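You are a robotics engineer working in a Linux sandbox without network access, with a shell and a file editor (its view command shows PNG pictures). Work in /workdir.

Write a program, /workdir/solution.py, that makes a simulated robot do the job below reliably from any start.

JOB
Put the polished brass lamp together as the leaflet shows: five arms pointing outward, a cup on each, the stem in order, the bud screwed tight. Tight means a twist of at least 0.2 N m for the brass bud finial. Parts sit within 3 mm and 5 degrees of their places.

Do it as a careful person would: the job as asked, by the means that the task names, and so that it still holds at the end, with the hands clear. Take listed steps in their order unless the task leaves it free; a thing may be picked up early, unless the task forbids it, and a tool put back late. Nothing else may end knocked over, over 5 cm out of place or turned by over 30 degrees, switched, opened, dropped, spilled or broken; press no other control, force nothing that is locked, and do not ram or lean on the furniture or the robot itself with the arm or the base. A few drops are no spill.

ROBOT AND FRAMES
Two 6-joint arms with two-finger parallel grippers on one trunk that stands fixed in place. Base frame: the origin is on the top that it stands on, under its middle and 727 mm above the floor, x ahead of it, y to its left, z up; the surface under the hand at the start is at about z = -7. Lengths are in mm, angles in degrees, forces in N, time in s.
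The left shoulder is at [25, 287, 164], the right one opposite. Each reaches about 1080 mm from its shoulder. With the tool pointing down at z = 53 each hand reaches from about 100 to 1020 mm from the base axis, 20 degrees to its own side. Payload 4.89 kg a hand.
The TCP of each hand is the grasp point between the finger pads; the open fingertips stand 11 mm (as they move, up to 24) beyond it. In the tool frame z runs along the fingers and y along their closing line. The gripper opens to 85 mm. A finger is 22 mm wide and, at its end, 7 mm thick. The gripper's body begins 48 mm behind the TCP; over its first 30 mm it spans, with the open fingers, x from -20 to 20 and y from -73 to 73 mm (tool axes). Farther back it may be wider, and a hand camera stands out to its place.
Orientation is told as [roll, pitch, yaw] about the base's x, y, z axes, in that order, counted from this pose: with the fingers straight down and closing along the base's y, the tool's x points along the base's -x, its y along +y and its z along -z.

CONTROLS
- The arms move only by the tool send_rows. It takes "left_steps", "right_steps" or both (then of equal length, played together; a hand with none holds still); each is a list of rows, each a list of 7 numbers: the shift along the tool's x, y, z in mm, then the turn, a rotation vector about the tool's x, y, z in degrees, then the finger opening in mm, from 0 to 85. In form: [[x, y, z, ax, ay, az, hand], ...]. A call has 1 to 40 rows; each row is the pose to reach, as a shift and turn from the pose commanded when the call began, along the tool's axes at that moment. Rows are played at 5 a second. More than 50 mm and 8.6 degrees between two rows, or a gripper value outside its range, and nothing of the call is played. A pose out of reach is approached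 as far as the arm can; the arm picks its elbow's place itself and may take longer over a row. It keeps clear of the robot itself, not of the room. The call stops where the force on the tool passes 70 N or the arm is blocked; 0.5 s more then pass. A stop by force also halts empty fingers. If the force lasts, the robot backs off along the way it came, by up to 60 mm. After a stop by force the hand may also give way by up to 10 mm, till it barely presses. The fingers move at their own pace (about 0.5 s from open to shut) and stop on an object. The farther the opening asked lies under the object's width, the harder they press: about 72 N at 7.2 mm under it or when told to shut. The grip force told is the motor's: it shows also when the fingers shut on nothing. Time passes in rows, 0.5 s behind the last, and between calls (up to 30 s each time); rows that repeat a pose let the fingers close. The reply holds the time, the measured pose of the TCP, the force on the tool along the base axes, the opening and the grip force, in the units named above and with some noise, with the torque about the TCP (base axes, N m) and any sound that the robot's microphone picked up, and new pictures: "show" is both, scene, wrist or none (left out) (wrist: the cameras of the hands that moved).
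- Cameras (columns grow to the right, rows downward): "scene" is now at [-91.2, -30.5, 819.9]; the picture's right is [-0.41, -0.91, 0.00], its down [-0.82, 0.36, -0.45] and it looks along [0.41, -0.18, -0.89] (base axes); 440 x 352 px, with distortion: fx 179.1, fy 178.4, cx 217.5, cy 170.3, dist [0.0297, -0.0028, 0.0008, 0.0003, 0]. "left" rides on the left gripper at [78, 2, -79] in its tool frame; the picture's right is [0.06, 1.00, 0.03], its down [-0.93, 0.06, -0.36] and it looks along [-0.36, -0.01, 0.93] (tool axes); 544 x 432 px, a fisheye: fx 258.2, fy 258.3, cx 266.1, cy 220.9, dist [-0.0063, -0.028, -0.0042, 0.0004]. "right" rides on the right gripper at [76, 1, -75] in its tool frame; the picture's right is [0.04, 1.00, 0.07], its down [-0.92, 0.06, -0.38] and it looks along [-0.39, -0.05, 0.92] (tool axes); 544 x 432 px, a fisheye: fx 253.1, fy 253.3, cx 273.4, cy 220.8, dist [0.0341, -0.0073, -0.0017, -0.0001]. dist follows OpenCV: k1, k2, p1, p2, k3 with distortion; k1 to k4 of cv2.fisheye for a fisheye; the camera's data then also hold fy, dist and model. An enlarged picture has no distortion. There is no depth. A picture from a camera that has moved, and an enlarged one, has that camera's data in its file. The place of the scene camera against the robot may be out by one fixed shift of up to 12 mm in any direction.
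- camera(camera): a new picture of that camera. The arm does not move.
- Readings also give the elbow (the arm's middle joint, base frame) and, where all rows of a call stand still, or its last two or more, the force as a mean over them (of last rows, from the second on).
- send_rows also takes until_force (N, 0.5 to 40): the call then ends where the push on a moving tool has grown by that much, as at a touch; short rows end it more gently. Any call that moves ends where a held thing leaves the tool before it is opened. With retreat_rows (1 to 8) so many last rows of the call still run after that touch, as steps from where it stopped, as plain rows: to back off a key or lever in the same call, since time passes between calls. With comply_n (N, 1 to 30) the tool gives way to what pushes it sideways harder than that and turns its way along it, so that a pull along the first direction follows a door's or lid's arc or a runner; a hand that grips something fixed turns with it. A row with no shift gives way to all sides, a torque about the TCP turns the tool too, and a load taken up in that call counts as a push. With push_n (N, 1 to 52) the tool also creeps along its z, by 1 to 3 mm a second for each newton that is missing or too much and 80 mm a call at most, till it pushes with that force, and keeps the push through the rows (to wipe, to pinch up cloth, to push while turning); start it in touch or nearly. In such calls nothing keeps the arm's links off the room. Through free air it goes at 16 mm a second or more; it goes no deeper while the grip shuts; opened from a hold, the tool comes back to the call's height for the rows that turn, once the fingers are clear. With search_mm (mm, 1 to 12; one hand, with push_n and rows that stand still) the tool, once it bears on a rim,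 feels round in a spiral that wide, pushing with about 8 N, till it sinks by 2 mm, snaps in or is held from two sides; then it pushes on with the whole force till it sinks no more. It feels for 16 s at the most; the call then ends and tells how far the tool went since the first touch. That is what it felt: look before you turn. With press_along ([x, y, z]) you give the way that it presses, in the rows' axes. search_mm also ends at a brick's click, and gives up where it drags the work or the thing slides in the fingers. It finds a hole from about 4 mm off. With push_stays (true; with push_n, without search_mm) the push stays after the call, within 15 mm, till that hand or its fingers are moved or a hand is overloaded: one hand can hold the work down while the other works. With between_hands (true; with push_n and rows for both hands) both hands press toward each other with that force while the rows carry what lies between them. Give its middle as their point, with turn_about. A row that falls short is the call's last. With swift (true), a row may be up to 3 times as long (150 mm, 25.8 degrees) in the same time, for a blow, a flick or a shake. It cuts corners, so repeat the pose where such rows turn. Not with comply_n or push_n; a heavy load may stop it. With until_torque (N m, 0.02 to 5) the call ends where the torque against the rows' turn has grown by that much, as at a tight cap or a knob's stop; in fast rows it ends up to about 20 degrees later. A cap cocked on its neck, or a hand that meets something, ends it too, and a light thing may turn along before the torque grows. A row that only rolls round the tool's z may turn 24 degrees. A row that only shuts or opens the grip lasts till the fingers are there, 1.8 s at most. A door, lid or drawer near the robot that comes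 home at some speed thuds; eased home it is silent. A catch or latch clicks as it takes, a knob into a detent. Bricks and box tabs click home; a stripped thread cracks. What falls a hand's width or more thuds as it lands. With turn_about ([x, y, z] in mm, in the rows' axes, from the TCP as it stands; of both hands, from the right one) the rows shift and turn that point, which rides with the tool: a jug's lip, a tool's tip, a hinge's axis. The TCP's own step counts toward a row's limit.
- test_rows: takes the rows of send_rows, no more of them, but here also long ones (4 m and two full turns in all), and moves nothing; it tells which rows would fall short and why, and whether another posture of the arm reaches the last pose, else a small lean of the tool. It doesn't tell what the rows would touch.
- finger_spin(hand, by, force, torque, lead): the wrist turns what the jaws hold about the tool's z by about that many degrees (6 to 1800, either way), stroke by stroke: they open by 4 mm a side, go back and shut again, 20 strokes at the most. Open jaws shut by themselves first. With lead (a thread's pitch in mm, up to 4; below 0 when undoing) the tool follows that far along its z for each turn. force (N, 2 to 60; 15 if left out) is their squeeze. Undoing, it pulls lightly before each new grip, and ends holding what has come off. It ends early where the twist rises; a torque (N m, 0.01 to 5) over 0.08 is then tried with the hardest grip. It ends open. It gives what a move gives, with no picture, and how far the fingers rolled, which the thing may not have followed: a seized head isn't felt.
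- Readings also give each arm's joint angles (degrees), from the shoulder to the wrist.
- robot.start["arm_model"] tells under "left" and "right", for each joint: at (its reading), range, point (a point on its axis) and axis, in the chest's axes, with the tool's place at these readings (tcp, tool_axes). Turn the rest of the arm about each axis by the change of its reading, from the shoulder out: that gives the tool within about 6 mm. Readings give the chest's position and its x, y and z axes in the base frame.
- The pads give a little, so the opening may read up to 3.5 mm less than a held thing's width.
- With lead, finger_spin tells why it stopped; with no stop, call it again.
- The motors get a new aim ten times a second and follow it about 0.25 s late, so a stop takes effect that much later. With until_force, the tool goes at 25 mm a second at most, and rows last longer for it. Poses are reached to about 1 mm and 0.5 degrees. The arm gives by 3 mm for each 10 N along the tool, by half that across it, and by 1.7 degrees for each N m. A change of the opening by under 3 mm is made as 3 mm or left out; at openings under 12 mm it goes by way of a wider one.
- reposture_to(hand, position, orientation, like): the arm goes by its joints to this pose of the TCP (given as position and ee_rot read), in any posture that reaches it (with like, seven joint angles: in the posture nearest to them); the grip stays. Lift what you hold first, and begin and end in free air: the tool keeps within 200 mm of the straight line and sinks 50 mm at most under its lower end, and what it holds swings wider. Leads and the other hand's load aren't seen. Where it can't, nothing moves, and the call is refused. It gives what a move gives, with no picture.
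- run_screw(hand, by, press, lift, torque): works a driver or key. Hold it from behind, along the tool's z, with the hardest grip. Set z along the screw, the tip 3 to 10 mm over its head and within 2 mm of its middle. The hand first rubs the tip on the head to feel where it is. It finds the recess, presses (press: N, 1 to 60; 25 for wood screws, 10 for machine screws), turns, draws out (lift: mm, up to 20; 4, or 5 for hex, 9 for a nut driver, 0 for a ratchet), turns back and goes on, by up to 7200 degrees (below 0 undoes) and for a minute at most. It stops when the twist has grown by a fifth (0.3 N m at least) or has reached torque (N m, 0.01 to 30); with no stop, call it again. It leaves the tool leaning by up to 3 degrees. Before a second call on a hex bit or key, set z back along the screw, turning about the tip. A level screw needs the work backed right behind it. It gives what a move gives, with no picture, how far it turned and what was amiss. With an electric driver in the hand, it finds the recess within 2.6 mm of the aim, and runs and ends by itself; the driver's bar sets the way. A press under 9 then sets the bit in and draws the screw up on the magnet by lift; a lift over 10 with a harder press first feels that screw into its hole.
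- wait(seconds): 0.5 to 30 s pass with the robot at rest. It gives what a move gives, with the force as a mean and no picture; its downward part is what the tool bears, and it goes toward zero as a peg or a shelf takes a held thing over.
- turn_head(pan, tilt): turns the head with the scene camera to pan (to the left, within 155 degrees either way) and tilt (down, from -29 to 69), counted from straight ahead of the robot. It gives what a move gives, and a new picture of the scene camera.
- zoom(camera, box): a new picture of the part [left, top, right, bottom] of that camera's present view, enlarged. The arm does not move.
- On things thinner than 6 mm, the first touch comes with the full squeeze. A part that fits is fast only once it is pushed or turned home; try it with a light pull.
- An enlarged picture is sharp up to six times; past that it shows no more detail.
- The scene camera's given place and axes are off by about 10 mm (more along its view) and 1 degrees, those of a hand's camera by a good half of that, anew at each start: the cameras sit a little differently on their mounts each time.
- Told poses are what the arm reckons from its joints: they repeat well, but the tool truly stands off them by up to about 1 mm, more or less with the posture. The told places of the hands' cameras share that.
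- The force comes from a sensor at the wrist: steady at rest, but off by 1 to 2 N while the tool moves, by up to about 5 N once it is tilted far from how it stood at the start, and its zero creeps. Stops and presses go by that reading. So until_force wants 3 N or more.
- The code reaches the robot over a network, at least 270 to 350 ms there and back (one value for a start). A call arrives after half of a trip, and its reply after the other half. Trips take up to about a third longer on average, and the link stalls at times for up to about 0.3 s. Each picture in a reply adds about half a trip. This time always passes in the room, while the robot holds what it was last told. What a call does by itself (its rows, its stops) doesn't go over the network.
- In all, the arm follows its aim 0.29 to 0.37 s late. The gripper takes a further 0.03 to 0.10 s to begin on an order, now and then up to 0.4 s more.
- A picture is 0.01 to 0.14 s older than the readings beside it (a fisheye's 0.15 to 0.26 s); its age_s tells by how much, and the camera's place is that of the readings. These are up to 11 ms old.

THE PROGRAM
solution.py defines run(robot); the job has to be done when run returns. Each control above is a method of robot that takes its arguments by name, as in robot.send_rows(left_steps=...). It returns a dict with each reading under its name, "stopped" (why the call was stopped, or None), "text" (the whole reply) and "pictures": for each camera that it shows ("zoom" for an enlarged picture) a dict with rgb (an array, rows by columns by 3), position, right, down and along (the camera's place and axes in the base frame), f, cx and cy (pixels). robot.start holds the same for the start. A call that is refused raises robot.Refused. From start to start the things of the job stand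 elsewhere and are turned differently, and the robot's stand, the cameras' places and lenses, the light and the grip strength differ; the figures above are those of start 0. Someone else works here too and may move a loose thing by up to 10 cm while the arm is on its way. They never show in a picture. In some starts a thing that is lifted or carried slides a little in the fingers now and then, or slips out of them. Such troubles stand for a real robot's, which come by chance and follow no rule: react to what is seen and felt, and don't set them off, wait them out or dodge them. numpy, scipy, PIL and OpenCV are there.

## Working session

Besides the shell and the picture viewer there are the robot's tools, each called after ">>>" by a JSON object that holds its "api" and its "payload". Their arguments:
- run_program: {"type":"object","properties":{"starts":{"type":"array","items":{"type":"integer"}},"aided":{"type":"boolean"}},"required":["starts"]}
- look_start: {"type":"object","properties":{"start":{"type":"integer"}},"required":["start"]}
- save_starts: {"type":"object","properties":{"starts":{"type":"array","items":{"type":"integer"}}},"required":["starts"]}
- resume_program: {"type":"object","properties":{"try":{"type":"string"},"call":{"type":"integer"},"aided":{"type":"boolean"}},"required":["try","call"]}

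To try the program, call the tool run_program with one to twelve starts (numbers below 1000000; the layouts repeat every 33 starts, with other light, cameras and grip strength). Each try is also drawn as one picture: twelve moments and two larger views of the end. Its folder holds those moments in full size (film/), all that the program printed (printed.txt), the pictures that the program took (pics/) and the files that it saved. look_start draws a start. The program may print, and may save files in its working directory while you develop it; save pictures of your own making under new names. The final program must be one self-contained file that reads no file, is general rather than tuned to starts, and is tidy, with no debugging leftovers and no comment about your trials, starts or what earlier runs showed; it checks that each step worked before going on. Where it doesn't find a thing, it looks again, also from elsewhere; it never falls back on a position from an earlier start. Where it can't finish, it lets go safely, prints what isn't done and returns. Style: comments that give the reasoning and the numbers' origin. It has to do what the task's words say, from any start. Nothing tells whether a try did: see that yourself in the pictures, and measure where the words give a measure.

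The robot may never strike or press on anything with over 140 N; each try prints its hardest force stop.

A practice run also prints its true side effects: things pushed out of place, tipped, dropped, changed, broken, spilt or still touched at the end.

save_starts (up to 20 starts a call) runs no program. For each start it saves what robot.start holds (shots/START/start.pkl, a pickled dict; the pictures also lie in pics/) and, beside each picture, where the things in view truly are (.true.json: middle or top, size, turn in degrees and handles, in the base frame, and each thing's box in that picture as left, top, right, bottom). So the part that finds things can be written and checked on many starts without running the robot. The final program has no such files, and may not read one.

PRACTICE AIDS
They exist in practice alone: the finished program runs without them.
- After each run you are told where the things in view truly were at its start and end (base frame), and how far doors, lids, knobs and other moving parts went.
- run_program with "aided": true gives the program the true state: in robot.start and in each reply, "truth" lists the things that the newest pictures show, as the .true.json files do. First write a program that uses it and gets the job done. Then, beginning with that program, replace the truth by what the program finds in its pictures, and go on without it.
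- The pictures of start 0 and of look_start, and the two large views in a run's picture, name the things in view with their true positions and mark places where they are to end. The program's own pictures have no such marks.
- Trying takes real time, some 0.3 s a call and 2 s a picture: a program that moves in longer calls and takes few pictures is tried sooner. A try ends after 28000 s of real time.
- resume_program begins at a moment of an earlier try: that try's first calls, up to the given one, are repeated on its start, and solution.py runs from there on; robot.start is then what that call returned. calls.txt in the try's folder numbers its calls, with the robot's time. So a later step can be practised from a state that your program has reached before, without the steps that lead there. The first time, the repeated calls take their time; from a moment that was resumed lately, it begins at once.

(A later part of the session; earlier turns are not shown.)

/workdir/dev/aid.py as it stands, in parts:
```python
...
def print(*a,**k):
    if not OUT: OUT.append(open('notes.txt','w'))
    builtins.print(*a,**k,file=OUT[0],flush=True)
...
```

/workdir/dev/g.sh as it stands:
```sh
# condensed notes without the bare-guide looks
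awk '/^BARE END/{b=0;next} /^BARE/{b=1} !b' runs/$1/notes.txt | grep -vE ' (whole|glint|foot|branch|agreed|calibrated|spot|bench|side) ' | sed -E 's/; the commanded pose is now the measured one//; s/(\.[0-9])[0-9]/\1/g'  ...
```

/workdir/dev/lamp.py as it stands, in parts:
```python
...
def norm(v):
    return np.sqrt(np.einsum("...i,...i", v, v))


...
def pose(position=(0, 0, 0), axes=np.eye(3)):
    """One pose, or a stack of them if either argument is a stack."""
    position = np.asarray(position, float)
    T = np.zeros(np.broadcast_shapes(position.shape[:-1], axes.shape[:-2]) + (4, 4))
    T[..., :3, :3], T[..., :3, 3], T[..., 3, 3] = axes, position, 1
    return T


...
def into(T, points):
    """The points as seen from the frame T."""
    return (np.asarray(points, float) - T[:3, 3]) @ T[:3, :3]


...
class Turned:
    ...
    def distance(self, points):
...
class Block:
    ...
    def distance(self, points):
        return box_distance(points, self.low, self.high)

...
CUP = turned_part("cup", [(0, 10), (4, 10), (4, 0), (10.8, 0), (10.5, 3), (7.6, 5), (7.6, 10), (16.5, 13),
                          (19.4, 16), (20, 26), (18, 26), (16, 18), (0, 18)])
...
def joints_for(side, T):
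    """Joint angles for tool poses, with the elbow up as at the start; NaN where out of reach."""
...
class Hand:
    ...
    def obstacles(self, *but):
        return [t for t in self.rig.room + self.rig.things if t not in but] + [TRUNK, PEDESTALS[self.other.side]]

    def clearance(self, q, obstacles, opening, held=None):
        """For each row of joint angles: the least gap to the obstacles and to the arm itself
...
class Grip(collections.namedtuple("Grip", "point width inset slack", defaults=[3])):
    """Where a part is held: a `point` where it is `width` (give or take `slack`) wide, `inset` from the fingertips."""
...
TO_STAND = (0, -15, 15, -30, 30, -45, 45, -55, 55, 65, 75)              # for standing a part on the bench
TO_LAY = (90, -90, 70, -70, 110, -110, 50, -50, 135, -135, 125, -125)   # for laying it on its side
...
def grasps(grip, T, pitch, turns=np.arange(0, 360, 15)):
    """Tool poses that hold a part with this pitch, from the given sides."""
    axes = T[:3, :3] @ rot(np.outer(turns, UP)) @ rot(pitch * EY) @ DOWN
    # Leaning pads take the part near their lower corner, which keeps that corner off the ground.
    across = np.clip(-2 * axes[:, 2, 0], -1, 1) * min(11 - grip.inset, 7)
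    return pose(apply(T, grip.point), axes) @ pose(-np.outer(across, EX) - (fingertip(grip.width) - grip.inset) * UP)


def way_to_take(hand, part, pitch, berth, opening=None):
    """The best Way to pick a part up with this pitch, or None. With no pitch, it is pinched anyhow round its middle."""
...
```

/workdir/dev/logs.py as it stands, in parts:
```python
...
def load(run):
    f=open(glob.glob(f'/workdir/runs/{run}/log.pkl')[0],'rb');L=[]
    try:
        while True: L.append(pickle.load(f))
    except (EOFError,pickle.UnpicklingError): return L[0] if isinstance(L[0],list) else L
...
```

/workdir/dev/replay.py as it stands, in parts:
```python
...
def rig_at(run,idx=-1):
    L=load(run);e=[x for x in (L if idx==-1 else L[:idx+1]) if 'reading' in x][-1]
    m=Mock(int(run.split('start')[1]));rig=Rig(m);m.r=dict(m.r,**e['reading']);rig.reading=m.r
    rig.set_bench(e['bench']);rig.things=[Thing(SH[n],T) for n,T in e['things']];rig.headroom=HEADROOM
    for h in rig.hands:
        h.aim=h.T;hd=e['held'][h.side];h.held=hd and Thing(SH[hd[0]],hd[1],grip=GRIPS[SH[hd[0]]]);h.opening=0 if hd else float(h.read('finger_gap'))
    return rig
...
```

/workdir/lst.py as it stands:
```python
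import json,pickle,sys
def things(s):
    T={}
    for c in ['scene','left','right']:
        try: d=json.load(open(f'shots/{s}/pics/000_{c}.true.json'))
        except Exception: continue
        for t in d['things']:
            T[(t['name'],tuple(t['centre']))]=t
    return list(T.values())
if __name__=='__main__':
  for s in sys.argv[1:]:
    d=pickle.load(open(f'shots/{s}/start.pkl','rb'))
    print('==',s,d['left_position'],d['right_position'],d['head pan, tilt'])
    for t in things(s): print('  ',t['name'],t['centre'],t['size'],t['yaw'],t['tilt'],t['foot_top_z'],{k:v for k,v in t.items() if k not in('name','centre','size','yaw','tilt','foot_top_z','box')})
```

>>> {"api": "run_program", "payload": {"starts": [13222]}}

```text
start 13222: the program ran to its end; ended at 1651 s after 574 calls; force stops 0; side effects: none; picture: runs/052_start13222/film.png
truly, at the start (base frame, mm): branch lamp foot middle [247.0, -57.0, 134.0], turned -70.0 degrees; brass lamp arm middle [108.0, 121.0, 38.0], turned 102.0 degrees; brass lamp arm middle [163.0, 133.0, 38.0], turned 102.0 degrees; brass lamp arm middle [218.0, 144.0, 38.0], turned 102.0 degrees; brass lamp arm middle [273.0, 155.0, 38.0], turned 102.0 degrees; brass lamp arm middle [327.0, 167.0, 38.0], turned 102.0 degrees; small oil cup middle [73.0, 226.0, 14.0], turned -63.0 degrees; small oil cup middle [52.0, 82.0, 7.0], turned 93.0 degrees; small oil cup middle [108.0, 2.0, 14.0], turned -103.0 degrees; small oil cup middle [434.0, -190.0, 14.0], turned -11.0 degrees; small oil cup middle [184.0, 250.0, 14.0], turned 46.0 degrees; brass bell piece middle [188.0, -341.0, 14.0], turned -104.0 degrees; brass ball piece middle [287.0, 323.0, 15.0], turned -53.0 degrees; brass column middle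 [215.0, -230.0, 27.0], turned -14.0 degrees; large oil bowl middle [467.0, -331.0, 18.0], turned 101.0 degrees; brass collar middle [390.0, -444.0, 9.0], turned 5.0 degrees
truly, at the end (base frame, mm): branch lamp foot middle [248.0, -57.0, 134.0], turned -70.0 degrees; brass lamp arm middle [204.0, -3.0, 102.0], turned 128.0 degrees; brass lamp arm middle [315.0, -76.0, 102.0], turned -16.0 degrees; brass lamp arm middle [251.0, -127.0, 102.0], turned -88.0 degrees; brass lamp arm middle [182.0, -82.0, 102.0], turned -160.0 degrees; brass lamp arm middle [286.0, 0.0, 102.0], turned 56.0 degrees; small oil cup middle [350.0, -86.0, 129.0], turned -59.0 degrees; small oil cup middle [52.0, 82.0, 7.0], turned 93.0 degrees; small oil cup middle [306.0, 31.0, 129.0], turned -17.0 degrees; small oil cup middle [252.0, -163.0, 129.0], turned 33.0 degrees; small oil cup middle [149.0, -94.0, 129.0], turned -12.0 degrees; brass bell piece middle [247.0, -58.0, 112.0], turned -103.0 degrees; brass ball piece middle [248.0, -58.0, 139.0], turned 32.0 degrees; brass column middle [248.0, -57.0, 179.0], turned -179.0 degrees; large oil bowl middle [248.0, -57.0, 221.0], turned 137.0 degrees; brass collar middle [247.0, -58.0, 246.0], turned 61.0 degrees
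```

```bash
cd /workdir && cp pics/final_051.py solution.py; sh dev/g.sh 052_start13222 150 | grep "cup\|pick" | head -14; sh dev/g.sh 052_start13222 150 | tail -8; sh dev/g.sh 047_start6622 150 | grep pick | head -5
```

```text
31 68s recognise place=[430.8 -173.8 14.8] best=cup [434.9 -189.4 0.8 t0.0 h0.0] share=0.89 proof=68.9 rival=29.4 in_view=1 propped=False
34 87s recognise place=[46.1 96.2 5.8] best=cup [64.7 83.3 1.7 t63.4 h-161.4] share=0.76 proof=59.2 rival=13.8 in_view=1 propped=False
36 87s recognise place=[80.6 222.8 14.8] best=cup [73.0 225.6 0.8 t0.0 h0.0] share=0.83 proof=69.6 rival=13.1 in_view=1 propped=False
38 87s recognise place=[122.7 6.7 14.8] best=cup [109.4 1.5 0.8 t0.0 h-0.0] share=0.87 proof=45 rival=21.3 in_view=0.63 propped=False
42 87s recognise place=[190.2 246.1 14.8] best=cup [183.7 249.6 0.8 t0.0 h0.0] share=0.84 proof=69.3 rival=32 in_view=1 propped=False
44 87s recognise place=[128.6 -21.1 14.8] best=cup [109.3 1.5 0.8 t0.0 h-0.0] share=0.89 proof=44 rival=21 in_view=0.63 propped=False
46 87s recognise place=[106.0 30.3 14.8] best=cup [109.3 1.5 0.8 t0.0 h-0.0] share=0.84 proof=44.6 rival=21.2 in_view=0.63 propped=False
49 113s recognise place=[116.9 -2.3 14.8] best=cup [109.0 1.0 0.8 t0.0 h-0.0] share=0.82 proof=67.1 rival=11.8 in_view=1 propped=False
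50 113s pick side=right part=bud T=[180.2 -179.1 31.4 t178.7 h-104.9] out=[0.0 0.0 90.0] cost=132 pitch=90
54 151s pick side=right part=cup T=[111.4 1.5 36.7 t165.0 h12.0] out=[0.0 0.0 105.0] cost=113 pitch=-15
55 151s noway left [ 68. -10. 114.  96. 117.  19.] -> [135.  15. 110. 125.  90.   0.] other [ 26.  14. 110. 124.  90. -49.] ['shift', 'pick', 'go', 'p
56 176s again best=cup [108.1 2.2 0.8 t0.0 h0.0] moved=[-0.9 1.1 0.0] share=0.82 in_view=1
58 197s held best=cup [595.4 -429.5 80.3 t1.2 h-79.9] moved=[-0.5 -0.1 -0.2] turn=[-0.9 0.5 0.2] share=0.87 gap=[39.6]
59 210s pick side=right part=arm T=[224.9 115.6 64.5 t153.7 h102.3] out=[0.0 0.0 75.0] cost=333 pitch=-24
289 1637s recognise place=[-202.5 171.0 5.8] best=ball [-221.0 182.9 18.2 t124.6 h-172.0] share=0.38 proof=-4.4 rival=0 in_view=1 propped=False
291 1637s recognise place=[-219.8 205.3 5.8] best=ball [-221.1 182.9 18.2 t124.9 h-179.9] share=0.32 proof=-6.5 rival=0 in_view=1 propped=False
293 1637s recognise place=[-237.5 147.6 5.8] best=cup [-260.3 161.1 11.7 t89.9 h-167.1] share=0.42 proof=-5.7 rival=0 in_view=1 propped=False
295 1637s recognise place=[-232.4 264.7 5.8] best=collar [-232.8 249.7 7.8 t89.9 h172.6] share=0.49 proof=-5.3 rival=0 in_view=1 propped=False
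Trouble: the cup cannot be got at.
Giving up, as it failed too often. Not put on: cup.
real 2221.413041973114 cpu 414.73395046
real rss 219
49 113s pick side=right part=bud T=[178.6 -180.7 31.5 t178.5 h-104.5] out=[0.0 0.0 90.0] cost=130 pitch=90
53 179s pick side=right part=cup T=[111.2 0.4 36.8 t165.0 h6.3] out=[0.0 0.0 105.0] cost=83.4 pitch=-15
57 220s pick side=right part=cup T=[47.0 80.1 23.2 t160.0 h45.0] out=[25.3 25.3 98.6] cost=306 pitch=None
69 267s pick side=right part=arm T=[223.7 115.2 65.5 t152.1 h102.2] out=[0.0 0.0 75.0] cost=319 pitch=-24
77 353s pick side=right part=arm T=[169.0 103.5 65.5 t152.2 h102.4] out=[0.0 0.0 75.0] cost=279 pitch=-24
```

```bash
cd /workdir && cat > dev/t52.py <<'E'
from replay import *
import lamp as M
M.note=lambda *a,**k:None
run='052_start13222'
rig=rig_at(run,60)
for h in rig.hands: h.held=None
cup=min([t for t in rig.things if t.shape is CUP],key=lambda t:norm(t.centre-(52,82,7)));print(cup.centre,cup.axis,into(rig.bench,cup.centre),'radius',CUP.radius)
for berth in (1,-2,-5):
    print(berth,[(pitch,h.side[0],round(t.cost)) for pitch in (*TO_STAND,*TO_LAY,None) for h in rig.hands if (t:=way_to_take(h,cup,pitch,berth))])
grip=Grip((0,0,0),2*CUP.radius,6,2*CUP.radius-12)
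R=[]
for h in rig.hands:
  for lean in range(-50,51,10):
    for turn in range(0,360,5):
        T=grasps(grip,pose(cup.centre),lean,[turn]);q=joints_for(h.side,T)
        if np.isnan(q).any(): continue
        c={t.shape.name:round(float(min(h.clearance(q,[t],op)[0].min() for op in (grip.opening,40))),1) for t in h.obstacles(cup)+[h.other.shoulder] if t.distance(cup.centre)<500}
        R.append((min(c.values()),h.side,lean,turn,{k:v for k,v in c.items() if v<6}))
for r in sorted(R,key=lambda r:-r[0])[:14]: print(r)
L=load(run);ims=[]
for i in (33,34):
    e=L[i]
    if 'pic' in e: ims.append(cv2.resize(cv2.imdecode(e['pic']['rgb'],1)[...,::-1] if e['pic']['rgb'].ndim<3 else e['pic']['rgb'][...,::-1],(450,450)))
for e in L[200:]:
    if 'pic' in e and e['tag']=='recognise' and norm(e['place']-cup.centre)<40 and len(ims)<3: ims.append(cv2.resize(cv2.imdecode(e['pic']['rgb'],1)[...,::-1] if e['pic']['rgb'].ndim<3 else e['pic']['rgb'][...,::-1],(450,450)))
cv2.imwrite('../pics/m0.png',np.hstack(ims))
E
cd dev && OMP_NUM_THREADS=1 python3 t52.py
```

```text
[53.11 82.03  7.47] [-0.89 -0.1   0.45] [-174.72  -26.63    6.65] radius 23.853720883753127
1 []
-2 [(65, 'r', 238), (None, 'r', 324)]
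-5 [(65, 'r', 238), (75, 'r', 251), (90, 'r', 408), (-90, 'r', 523), (70, 'r', 229), (-70, 'r', 240), (None, 'l', 528), (None, 'r', 324)]
(1.4, 'left', -10, 225, {'table': 1.4, 'rack': 2.7, 'trunk': 3.6})
(1.4, 'right', -10, 225, {'table': 1.4, 'rack': 2.7, 'foot': 5.8, 'trunk': 3.6})
(0.7, 'left', -20, 215, {'table': 5.0, 'rack': 0.7, 'trunk': 3.8})
(0.7, 'left', 20, 35, {'table': 5.0, 'rack': 0.7, 'trunk': 3.8})
(-0.1, 'left', -20, 220, {'table': 2.3, 'rack': -0.1})
(-0.1, 'left', 20, 40, {'table': 2.3, 'rack': -0.1, 'trunk': 2.0})
(-0.1, 'right', -40, 310, {'table': -0.1, 'rack': 4.7, 'trunk': -0.0})
(-0.1, 'right', 40, 130, {'table': -0.1, 'rack': 4.7, 'trunk': -0.0})
(-0.3, 'right', -20, 220, {'table': 2.3, 'rack': -0.1, 'foot': -0.3})
(-0.3, 'right', 20, 40, {'table': 2.3, 'rack': -0.1, 'foot': -0.3, 'trunk': 2.0})
(-0.4, 'right', -50, 310, {'table': -0.4, 'trunk': 2.3})
(-0.4, 'right', -50, 315, {'table': -0.4, 'trunk': 0.3})
(-0.4, 'right', 50, 130, {'table': -0.4, 'trunk': 2.3})
(-0.4, 'right', 50, 135, {'table': -0.4, 'trunk': 0.3})
```

View /workdir/pics/m0.png

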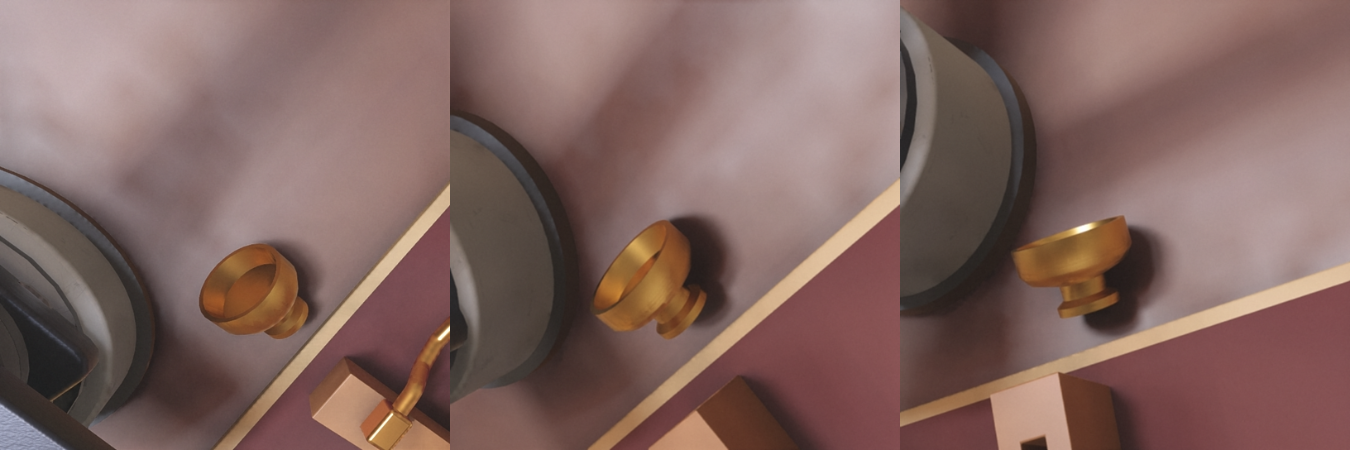

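```bash
cd /workdir; wc -l src/*.py; grep -n "^def \|^class \|    def " src/60_work.py src/70_lamp.py
```

```text
   101 src/00_head.py
   235 src/10_shapes.py
   222 src/20_vision.py
   102 src/30_body.py
   481 src/40_rig.py
   375 src/50_find.py
   440 src/60_work.py
   353 src/70_lamp.py
  2309 total
src/60_work.py:7:class Grip(collections.namedtuple("Grip", "point width inset slack", defaults=[3])):
src/60_work.py:11:    def opening(self):
src/60_work.py:44:def grasps(grip, T, pitch, turns=np.arange(0, 360, 15)):
src/60_work.py:52:def way_to_take(hand, part, pitch, berth, opening=None):
src/60_work.py:56:    def way(grip, pairs):
src/60_work.py:86:def way_to_put(hand, load, goal, rise, berth=0.3):
src/60_work.py:93:def plan_move(rig, parts, goal, rise, pitches, berth):
src/60_work.py:109:def look_again(hand, part):
src/60_work.py:142:def close_on(hand, part, tool, load):
src/60_work.py:158:def pick(plan):
src/60_work.py:188:def side_on(branch):
src/60_work.py:195:def measure_held(hand):
src/60_work.py:203:    def search(view, slides, doubt):
src/60_work.py:231:def bring(hand, goal, rise):
src/60_work.py:248:def tool_for(hand, goal):
src/60_work.py:256:def lower_onto(hand, seat, entry, rests=True):
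src/60_work.py:265:    def over(height):
src/60_work.py:295:def let_go(hand, put, T):
src/60_work.py:303:def set_down(hand, goal):
src/60_work.py:316:def free_spots(rig, shape, axes=None):
src/60_work.py:339:def shift(rig, part, berth, axes, wanted):
src/60_work.py:356:def lay_elsewhere(rig, part, berth, wanted):
src/60_work.py:358:    def helps(moved):
src/60_work.py:371:def lay_down(hand):
src/60_work.py:387:def put_aside(hand):
src/60_work.py:398:def lift_out(rig, part):
src/60_work.py:409:def move_away(rig, part, wanted=lambda moved: True):
src/60_work.py:415:def fetch(lamp, shape, goal, rise):
src/60_work.py:423:    def direct(*parts, berth=3):
src/70_lamp.py:17:class Lamp:
src/70_lamp.py:23:    def __init__(self, rig, foot):
src/70_lamp.py:30:    def loose(self, *shapes):
src/70_lamp.py:33:    def seat(self, step):
src/70_lamp.py:44:    def rest(self, step):
src/70_lamp.py:48:    def move_to(self, T):
src/70_lamp.py:54:    def find_again(self):
src/70_lamp.py:59:        def support(turn):   # of turns that look alike, the least is the likeliest
src/70_lamp.py:78:    def hemmed_in(self, things):
src/70_lamp.py:80:        def can_take(part):
src/70_lamp.py:88:    def clear_round(self, spot=None):
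src/70_lamp.py:96:    def give_room(self):
src/70_lamp.py:100:        def elbow_room(places):
src/70_lamp.py:117:    def carry_foot(self, hand, spot):
src/70_lamp.py:147:    def measure(self, hand, step):
src/70_lamp.py:169:    def screw(self, step):
src/70_lamp.py:178:        def place():   # the tool creeps up or down with each stroke, and must stay on the bud's widest ring
src/70_lamp.py:182:        def spin(way, **options):   # a call ends after about a minute, so each asks for no more than 2.5 turns
src/70_lamp.py:189:        def pressed_twist():   # if the whole lamp turns along, a push of 20 N holds it on the mat
src/70_lamp.py:221:    def search_guide(self, step):
src/70_lamp.py:241:    def inspect(self, hand, step):
src/70_lamp.py:274:    def put_on(self, step):
src/70_lamp.py:293:    def persist(self, job, step=None):
src/70_lamp.py:318:    def build(self):
src/70_lamp.py:325:    def stand_back(self):
src/70_lamp.py:337:def run(robot):
```

```bash
cd /workdir; cat src/60_work.py
```

```text
# ----------------------------------------------------------------------------
# Handling the parts.
# ----------------------------------------------------------------------------


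class Grip(collections.namedtuple("Grip", "point width inset slack", defaults=[3])):
    """Where a part is held: a `point` where it is `width` (give or take `slack`) wide, `inset` from the fingertips."""

    @property
    def opening(self):
        return min(self.width + 11, 85)


GRIPS = {BRANCH: Grip((4.4, 0, 14.5), 12, 8.5), BELL: Grip((0, 0, 8.5), 40, 5.5), BALL: Grip((0, 0, 14), 38, 8),
         COLUMN: Grip((0, 0, 48), 30, 8.5), BOWL: Grip((0, 0, 26), 20, 9), COLLAR: Grip((0, 0, 10), 32, 7),
         BUD: Grip((0, 0, 35), 30, 8), CUP: Grip((0, 0, 22), 40, 8.5), FOOT: Grip((0, 0, 235), 8, 18)}
UPTURNED_CUP = Grip((0, 0, 16.5), 40, 5.5)   # its rim is on the ground
# A fallen branch lies on a face that it is otherwise held by, so the block's upper corner is taken
# lengthwise. Held by the plate or the tube it swings too easily to be fitted, but can be moved.
BY_THE_CORNER = [Grip((4.2, y, 18), 17.4, 2.8) for y in (-2.8, 2.8)]
BY_THE_PLATE = Grip(PIN - 2.1 * UP, 17.6, 5.5)
BY_THE_TUBE = Grip((0, 0, 0), 12, 3, 7)

# A pitch leans the hand off the part's axis, with the camera high if positive. These are
# the ones that keep the palm off the rod and the fingers off the parts below, the best first.
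TO_FIT = {BRANCH: (-24, -30, -17, -40, 42, 50, -50), BELL: (-38, -44, 58), BALL: (-38, -44, 58),
          COLUMN: (0, -20, 20, -40, 45, -50), BOWL: (0, -15, 15), COLLAR: (0, -15, 15, -30, 30),
          BUD: (0, -15, 15, -30, 30, -45, 45, -55, 55), CUP: (0, -15, 15, -30, 30, -45, 45)}
TO_STAND = (0, -15, 15, -30, 30, -45, 45, -55, 55, 65, 75)              # for standing a part on the bench
TO_LAY = (90, -90, 70, -70, 110, -110, 50, -50, 135, -135, 125, -125)   # for laying it on its side

REACH_TIME = 7.5   # s from the last look at a part until the fingers are shut on it
RE_AIM = 2       # degrees that a planned pose may be corrected by: 10 mm at the wrist, the spare in its girth
ADRIFT = 30        # mm of margin round a held part that cannot be made out in the fingers

# Where to try next if a part stands flat on a rim. Chamfers catch from about 1 mm off.
PECKS = [radius * rot((first + turn) * UP) @ EX for radius, first in ((1, 0), (2, 30), (3.3, 0))
         for turn in (0, 180, 60, 240, 120, 300)]

Plan = collections.namedtuple("Plan", "cost hand part pitch take")


def grasps(grip, T, pitch, turns=np.arange(0, 360, 15)):
    """Tool poses that hold a part with this pitch, from the given sides."""
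    axes = T[:3, :3] @ rot(np.outer(turns, UP)) @ rot(pitch * EY) @ DOWN
    # Leaning pads take the part near their lower corner, which keeps that corner off the ground.
    across = np.clip(-2 * axes[:, 2, 0], -1, 1) * min(11 - grip.inset, 7)
    return pose(apply(T, grip.point), axes) @ pose(-np.outer(across, EX) - (fingertip(grip.width) - grip.inset) * UP)


def way_to_take(hand, part, pitch, berth, opening=None):
    """The best Way to pick a part up with this pitch, or None. With no pitch, it is pinched anyhow round its middle."""
    shape, sides = part.shape, np.arange(0, 360, 15)

    def way(grip, pairs):
        loads = [Thing(shape, inv(tool) @ T, grip=grip) for tool, T in pairs]
        return hand.way_to(np.array(pairs)[:, 0], opening or grip.opening, loads, 40, berth, part)

    if pitch is None:
        grip, places = Grip((0, 0, 0), 2 * shape.radius, 6, 2 * shape.radius - 12), [(part.centre, sides)]
        if shape is BRANCH:
            bends = apply(part.T, BENDS)
            grip, places = BY_THE_TUBE, [((a + b) / 2, heading(b - a) + sides[::12]) for a, b in zip(bends, bends[1:])]
        ways = (way(grip, [(tool, part.T) for at, turns in places for tool in grasps(grip, pose(at), lean, turns)])
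                for lean in (0, 20, -20, 40, -40))
        return next(filter(None, ways), None)
    grip, ends = GRIPS[shape], [part.T]
    if shape in TWO_ENDED:
        ends.append(nudge(part.T, np.r_[0, 0, 0, 180 * EX], shape.centre))
    elif shape is CUP and angle(part.axis, UP) > 150:
        grip = UPTURNED_CUP
    elif shape is BRANCH:
        by_the_block = way(grip, [(tool, part.T) for tool in grasps(grip, part.T, pitch, [180 * (pitch < 0)])])
        if by_the_block or part.pegged:
            return by_the_block
        if abs(pitch) <= 55:
            upper = int(part.T[2, 1] > 0)
            grip, side = BY_THE_CORNER[upper], 90 if upper == (pitch > 0) else -90
            return way(grip, [(tool, part.T) for tool in grasps(grip, part.T, pitch, [side])])
        grip = BY_THE_PLATE
    # The sides are counted from the highest one.
    return way(grip, [(tool, T) for T in ends for tool in grasps(grip, T, pitch, heading(T[2]) + sides)])


def way_to_put(hand, load, goal, rise, berth=0.3):
    """The best Way to bring a load to a pose, turned anyhow about its axis unless it is a branch, or None."""
    turns = [0] if load.shape is BRANCH else np.arange(0, 360, 10)
    poses = goal @ pose(axes=rot(np.outer(turns, UP))) @ inv(load.T)
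    return hand.way_to(poses, load.grip.opening - 2, [load] * len(poses), rise, berth)


def plan_move(rig, parts, goal, rise, pitches, berth):
    """The best Plan for a hand to pick up one of the parts so that it can bring it to the goal, or None."""
    plans = []
    for rank, pitch in enumerate(pitches):
        for hand in rig.workers:
            takes = [(take, part) for part in parts if (take := way_to_take(hand, part, pitch, berth))]
            if takes:
                take, part = min(takes, key=lambda pair: pair[0].cost)
                with rig.without(part):
                    if put := way_to_put(hand, take.load, goal, rise):
                        plans.append(Plan(take.cost + put.cost + 10 * rank, hand, part, pitch, take))
        if any(plan.cost < 250 + 100 * rank for plan in plans):   # good enough
            break
    return min(plans, key=lambda plan: plan.cost, default=None)


def look_again(hand, part):
    """Measures a loose part anew, from elsewhere if need be. Gives how far it has moved; forgets it if it is gone."""
    rig, shape, before = hand.rig, part.shape, part.centre
    for attempt in range(3):
        if attempt:
            eyes = around(before, [240], [50, 65])
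            hand = rig.face(before, eyes, rig.random.uniform(0, 150, len(eyes)), [part])
            if not hand:
                break
        view = hand.look(before, shape.radius + 25, [part])
        raised = not on_ground(rig.bench, part)
        if shape is BRANCH and not part.pegged:   # it is long enough to show how far off it is
            T, support = fit_propped(shape, fit_propped(shape, part.T, view)[0], view)
            if rig.room[0].distance(apply(T, shape.skin)).min() < -2.5:   # unless too little of it is in view
                T, support = fit_lying(rig.bench, shape, part.T, view, 3)
        elif raised:
            T, support = refit(shape, part.T, view, disc(6, 0.8), (2, 2, 0.03 if part.pegged else 2, 2, 2, 2))
        else:
            T, support = fit_lying(rig.bench, shape, part.T, view, 5 * (1 < angle(part.axis, UP) < 179))
        note("again", view, best=(shape.name, T), moved=apply(T, shape.centre) - part.centre, share=share(support), in_view=view.part_in_view(shape, T))
        if share(support) > (0.45 if shape is BRANCH else 0.62):
            part.T = T
            return part.centre - before
        wider = hand.look(before, shape.radius + 55, [part])
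        if near := recognise(rig, wider, before, 45, [shape], [part], [shape] * raised):
            part.T = near.T
            return part.centre - before
        if view.part_in_view(shape, part.T) > 0.7 and attempt:
            break
    rig.lose(part)
    raise Trouble(f"the {shape.name} is no longer where it was seen")


def close_on(hand, part, tool, load):
    """Feels its way down to a tool pose and shuts the fingers on the part, which is the `load` in that frame."""
    name, opening = part.shape.name, hand.opening
    if hand.feel(hand.straight(tool, 5), 7) > 4.5:   # short by less, the pads still get a hold
        raise Trouble(f"the fingers met something over the {name}")
    load = Thing(part.shape, inv(hand.T) @ tool @ load.T, grip=load.grip)
    gap = hand.grip(0)
    note("gripped", None, gap=gap, F=hand.read("ft_force"), off=(inv(tool) @ hand.T)[:3, 3])
    if abs(gap - load.grip.width) > load.grip.slack:
        hand.grip(opening)
        raise Trouble(f"the fingers shut to {gap:.0f} mm, which is not the {name}'s width")
    hand.rig.mark_hole(part)   # it has now been seen from close by
    hand.rig.forget(part)
    hand.held = load


def pick(plan):
    """Picks a part up and lifts it clear."""
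    _, hand, part, pitch, take = plan
    note("pick", None, side=hand.side, part=part.shape.name, T=take.T, out=take.out, cost=plan.cost, pitch=pitch)
    rig, grasp, hand.opening = hand.rig, inv(part.T) @ take.T, take.opening
    hand.go(take.q, take.load)
    moved, tool = look_again(hand, part), part.T @ grasp
    if norm(moved) > 3 or angle(tool[:3, :3].T, take.T[:3, :3].T).max() > RE_AIM:
        # A round part on its side may creep on for minutes. It is then met farther on, with the jaws wide.
        since = rig.reading["time"]
        speed = 1 / (rig.call("wait", seconds=2)["time"] - since) * look_again(hand, part) * (1, 1, 0)
        note("speed", None, v=speed)
        rolling = part.shape is not BRANCH and norm(speed) > 0.6
        part.T = pose(rolling * REACH_TIME * speed) @ part.T
        take = rolling and way_to_take(hand, part, pitch, 1, 85) or way_to_take(hand, part, pitch, 1)
        if not take:
            raise Trouble(f"the {part.shape.name} lies otherwise than was thought")
        tool, hand.opening = take.T, take.opening
    hand.go(take.q, take.load)   # the look may have taken it away
    hand.way_out = pose(take.out) @ tool
    hand.move(hand.way_out)
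    try:
        close_on(hand, part, tool, take.load)
    except Trouble:
        if on_ground(rig.bench, part):   # it has been moved, or was taken for another part
            rig.lose(part)
        raise
    hand.withdraw()


def side_on(branch):
    """Places to see a branch from the side, and what each one costs for being off square."""
    eyes = around(branch.centre, [300, 420, 540], [15, 32],
                  heading(branch.T[:, 0]) + np.add.outer((90, -90), (-44, -22, 0, 22, 44)).ravel())
    return eyes, 400 * (1 - np.abs(unit(eyes - branch.centre) @ branch.T[:3, 1])) + 0.5 * norm(eyes - branch.centre)


def measure_held(hand):
    """Measures how the part sits in the fingers. Tells whether that is much as was thought."""
    rig, held, tool = hand.rig, hand.held, hand.T
    shape, axes, thought = held.shape, tool[:3, :3], Thing(held.shape, tool @ held.T)
    centre, pinch = thought.centre, apply(thought.T, held.grip.point)
    # The pads leave it free only to slide along them and to swing about the closing line.
    swung = pose(pinch, rot(np.outer(np.arange(-90, 91, 3), axes[:, 1]))) @ pose(-pinch) @ thought.T

    def search(view, slides, doubt):
        guesses = [thought.T] + [T for _, T in sweep(view.shrunk(centre, 1.2), shape, swung, slides)[:3]]
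        fits = [fit(shape, T, [view], FINE[1:], doubt, axes) for T in guesses]
        best = max(fits, key=lambda f: share(f[1]))
        return best if share(best[1]) > max(share(fits[0][1]) + 0.08, 0.4) else fits[0]   # a change has to be plain

    view, slides = hand.look(centre, shape.radius + 15, [held]), disc(20, 1) @ axes.T[[0, 2, 1]]
    if held.grip is not GRIPS[BRANCH]:
        T, support = search(view, slides, (1, 0.5, 1, 1, 3, 1))
        held.margin = ADRIFT * (share(support) < 0.25)
    elif hand.other in rig.workers and rig.face(centre, *side_on(thought), hands=[hand.other], beside=True):
        # The hand's own camera sees a branch end on, so the other one measures it. The two
        # arms' reckonings differ by up to 1.5 mm: only what goes beyond that is a slide.
        side_view = hand.other.look(centre, shape.radius + 25, [held])
        T, support = search(side_view, slides, (2, 0.5, 2, 0.5, 3, 0.5))
        slid = apply(T, held.grip.point) - pinch
        note("side", side_view, best=(shape.name, T), moved=slid, turn=rotvec(T[:3, :3] @ thought.T[:3, :3].T) @ axes, share=share(support), n=len(support))
        held.margin = ADRIFT * (share(support) < 0.25 and len(support) > 60)
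        T = pose(-min(norm(slid), 1.5) * unit(slid)) @ T if share(support) > 0.4 else thought.T
        T, support = fit(shape, T, [view], FINE[3:], (0.2, 0.5, 0.2, 0.5, 0.2, 0.5), axes)
    else:   # end on, only a slide straight down can be told from a swing
        swung = swung[26:35]
        T, support = search(view, np.outer(np.arange(-12, 3), UP), (0.4, 0.5, 0.4, 0.5, 1, 0.5))
    note("held", view, best=(shape.name, T), moved=(apply(T, shape.centre) - centre) @ axes, turn=rotvec(T[:3, :3] @ thought.T[:3, :3].T) @ axes, share=share(support), gap=hand.read("finger_gap"))
    held.T = inv(tool) @ T
    return norm(apply(T, shape.skin) - thought.skin).max() < 2.5 and angle(T[:3, 2], thought.axis) < RE_AIM


def bring(hand, goal, rise):
    """Carries the held part to over a goal, and measures it there. Gives the Way down."""
    for _ in range(4):
        # It never sits quite as planned, which may use up the spare in the hand's girth.
        put = way_to_put(hand, hand.held, goal, rise) or way_to_put(hand, hand.held, goal, rise, -1.5)
        if not put:
            raise NoWay(f"the {hand.held.shape.name} cannot be put there as it is held")
        hand.go(put.q)
        as_thought = measure_held(hand)
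        if hand.held.margin:
            raise Trouble(f"the {hand.held.shape.name} cannot be made out in the fingers")
        if as_thought:
            hand.way_out = hand.aim
            return put
    raise Trouble(f"the {hand.held.shape.name} keeps sliding in the fingers")


def tool_for(hand, goal):
    """The tool pose, near the present one, that has the held part at the goal."""
    now = hand.aim @ hand.held.T
    if hand.held.shape is not BRANCH:
        goal = pose(goal[:3, 3], axes_along(goal[:3, 2], now[:3, 0]))
    return goal @ inv(hand.held.T)


def lower_onto(hand, seat, entry, rests=True):
    """Lowers the held part to its seat; its guide (socket, rod or pin) begins `entry` mm higher.

    Where it meets the rim, it is lifted and tried a little aside: sliding it about on the rim
    would drag the lamp, which moves at about 5 N. If it `rests` on the seat, that has to be felt.
    """
    home, up, pecks = tool_for(hand, seat), seat[:3, 2], itertools.cycle(PECKS @ seat[:3, :3].T)
    name, end, offset, entered = hand.held.shape.name, -3.5 * rests, np.zeros(3), None

    def over(height):
        return pose(offset + height * up) @ home

    height = entry + 4
    if hand.feel(hand.straight(over(height), 5), 8) > 4:
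        raise Trouble(f"the {name} met something over its guide")
    hand.move(over(height))
    free = hand.read("ft_force")
    for _ in range(len(PECKS) + 1):
        if height > entry - 4:
            height = hand.feel(hand.straight(over(max(entry - 7, end)), 1.5), 6) + max(entry - 7, end)
        if height < entry - 4:   # on the guide, where a firmer push overcomes any binding
            entered = offset if entered is None else entered
            height = hand.feel(hand.straight(over(end), 4), 16) + end
        push = (hand.read("ft_force") - free) * (1, 1, 0)
        note("peck", None, height=height, entry=entry, offset=offset, F=hand.read("ft_force") - free, at=(hand.T - over(height))[:2, 3])
        if rests and height < end + 0.6:
            raise Trouble(f"the {name} missed its seat")
        if height < 3.2:
            return hand.move(over(height))   # takes the push off
        if norm(push) > 0.8:   # a chamfer or the guide's flank shows the way
            offset = offset + 0.6 * unit(push)
        else:   # flat on the rim, or on the narrow step where the rod's thread ends
            offset = next(pecks) if entered is None else entered + 0.8 * unit(next(pecks))
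        hand.move(pose((height + 2.5 - (hand.aim - home)[:3, 3] @ up) * up) @ hand.aim)
        height += 2.5
        hand.move(over(height))
    raise Trouble(f"the {name} does not go down to its seat")


def let_go(hand, put, T):
    """Opens the fingers and leaves the part, which is expected to come to rest at the pose T. Gives the part."""
    part, hand.held = Thing(put.load.shape, T), None
    hand.rig.things.append(part)
    hand.grip(put.opening)
    return part


def set_down(hand, goal):
    """Puts the held part on the bench, or a branch into the rack."""
    put = bring(hand, goal, 45)
    tool = tool_for(hand, goal)
    hand.move(pose(put.out) @ tool)
    if Thing(hand.held.shape, goal).pegged:
        lower_onto(hand, goal, PEG)
    elif hand.feel(hand.straight(pose(-4 * UP) @ tool, 4), 5) > 10:
        raise Trouble(f"the {hand.held.shape.name} met something over the bench")
    let_go(hand, put, goal)
    hand.withdraw()


def free_spots(rig, shape, axes=None):
    """Poses with room all round for a part, upright or else lying like `axes`: the roomiest and handiest first."""
    if shape is BRANCH and axes is None:
        poses = [hole @ pose(axes=rot(turn * UP)) for turn in (0, 180) for hole in rig.holes.values()]
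        return [T for T in poses if all(t.distance(apply(T, shape.skin)).min() > 8 for t in rig.things)]
    plan = grid(np.arange(-110, 251, 20), np.arange(-760, 301, 20)).reshape(-1, 3)
    plan = plan[np.abs(box_distance(plan[:, :2], MAT.low[:2], MAT.high[:2])) >= max(40, shape.radius + 5)]
    spots = apply(rig.bench, plan)
    spots[:, 2] -= height_over_ground(rig.bench, spots)
    room = np.min([t.distance(spots + z * UP) - 50 * (t.shape is FOOT)   # the branches will stand out over it
                   for t in rig.room[1:] + rig.things + [TRUNK] for z in (15, 100)], 0)
    stretch = np.abs([norm(spots - hand.shoulder.T[:3, 3]) - 560 for hand in rig.workers])
    costs = 3 * np.maximum(110 - room, 0) + 0.3 * stretch.mean(0) + rig.whims(len(spots))
    costs[room < max(55, shape.radius + 15)] = np.inf
    ways, poses = [np.eye(3)] if axes is None else rot(np.outer(np.arange(0, 360, 60), UP)) @ axes, []
    for _ in range(8):
        if np.isfinite(costs).any():
            spot = spots[costs.argmin()]
            costs[norm(spots - spot) < 90] = np.inf
            poses += [pose(spot - np.r_[way[:2] @ shape.centre, (shape.skin @ way[2]).min()], way) for way in ways]
    return poses


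def shift(rig, part, berth, axes, wanted):
    """Moves a part to a free spot where it is `wanted`, upright or lying. Tells whether there was a way to."""
    pitches = [pitch for pitch in (TO_STAND if axes is None else TO_LAY)
               if any(way_to_take(hand, part, pitch, berth) for hand in rig.workers)]
    with rig.without(part):
        spots = free_spots(rig, part.shape, axes) if pitches else []
    for spot in spots:
        plan = plan_move(rig, [part], spot, 45, pitches, berth)
        with rig.without(part):
            good = plan and wanted(Thing(part.shape, spot))
        if good:
            pick(plan)
            set_down(plan.hand, spot)
            return True
    return False


def lay_elsewhere(rig, part, berth, wanted):
    """Lays a part that isn't upright on its side on a free spot, where it is `wanted` or can be stood up from."""
    def helps(moved):
        pitches = [pitch for pitch in (45, -45) if any(way_to_take(hand, moved, pitch, 3) for hand in rig.workers)]
        return pitches and (wanted(moved) or any(plan_move(rig, [moved], spot, 45, pitches, 3)
                                                 for spot in free_spots(rig, part.shape)))

    tilt = angle(part.axis, UP)
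    if part.shape is BRANCH:   # it rests on its block, its bend and its plate, 7 degrees off flat
        return not part.pegged and shift(rig, part, berth, rot(np.copysign(83, part.T[2, 1]) * EX), helps)
    if tilt < 30 or tilt > 150 and part.shape in TWO_ENDED:
        return False
    return shift(rig, part, berth, part.T[:3, :3] if tilt < 130 else rot(90 * EX), helps)


def lay_down(hand):
    """Lowers the held part onto a free spot, however it hangs in the fingers. It then has to be found anew."""
    rig, held = hand.rig, hand.held
    turns = rot(np.outer(np.arange(0, 360, 30), UP))
    for spot in free_spots(rig, BOWL):   # room for the bowl is room for any part
        # With the TCP 30 mm up, the fingertips just clear the bench.
        tools = pose(spot[:3, 3] + 30 * UP, np.vstack([turns @ hand.aim[:3, :3], turns @ DOWN]))
        if put := hand.way_to(tools, held.grip.opening, [held] * len(tools), 45, 3):
            hand.go(put.q)
            hand.way_out = hand.aim
            hand.feel(hand.straight(put.T, 4), 5)
            hand.give_up_load()
            return hand.withdraw()
    raise NoWay(f"there is no place to put the {held.shape.name} down")


def put_aside(hand):
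    """Frees a hand: sets what it holds down upright, or else as it hangs."""
    with contextlib.suppress(Trouble):
        for spot in [] if hand.held.margin else free_spots(hand.rig, hand.held.shape):
            if way_to_put(hand, hand.held, spot, 45):
                return set_down(hand, spot)
    hand.withdraw()
    if hand.held:
        lay_down(hand)


def lift_out(rig, part):
    """Gets a part out of a corner where no proper grip reaches it. Tells whether there was a way to."""
    for hand in [] if part.shape is BOWL else rig.workers:   # the bowl is wider than the jaws
        if take := way_to_take(hand, part, None, 1):
            pick(Plan(take.cost, hand, part, None, take))
            lay_down(hand)
            survey(rig, 6)
            return True
    return False


def move_away(rig, part, wanted=lambda moved: True):
    """Moves a part to a free spot, in the best way that there is. Tells whether there is one."""
    return any(shift(rig, part, berth, None, wanted) or lay_elsewhere(rig, part, berth, wanted)
               for berth in (3, 1)) or lift_out(rig, part)


def fetch(lamp, shape, goal, rise):
    """Gets a part of this shape into a hand, held so that it can go to the goal. Gives that hand.

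    A part that cannot be taken so where it lies is first moved to a free spot;
    if it cannot be taken at all, its neighbours are.
    """
    rig = lamp.rig

    def direct(*parts, berth=3):
        return plan_move(rig, parts, goal, rise, TO_FIT[shape], berth)

    for berth in (3, 3, 3, 1, 1, 1):
        # A fallen branch, which suits only some sockets, comes first; then those that the lamp will grow over.
        parts = sorted(lamp.loose(shape), key=lambda part: (part.pegged, norm((part.T - lamp.foot.T)[:2, 3])))
        if not parts:
            raise Trouble(f"no loose {shape.name} can be found")
        for some in [[part] for part in parts] if shape is BRANCH else [parts]:
            if plan := direct(*some, berth=berth):
                pick(plan)
                return plan.hand
        if not any(move_away(rig, part, direct) for part in parts):
            neighbours = sorted(lamp.loose(*STEM, BUD, CUP), key=lambda t: t.distance(parts[0].centre))
            any(move_away(rig, t) for t in neighbours if t not in parts and t.distance(parts[0].centre) < 90)
    if not parts[0].pegged:   # it may have been seen wrongly, or have rolled on
        rig.lose(parts[0])
    raise Trouble(f"the {shape.name} cannot be got at")
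```

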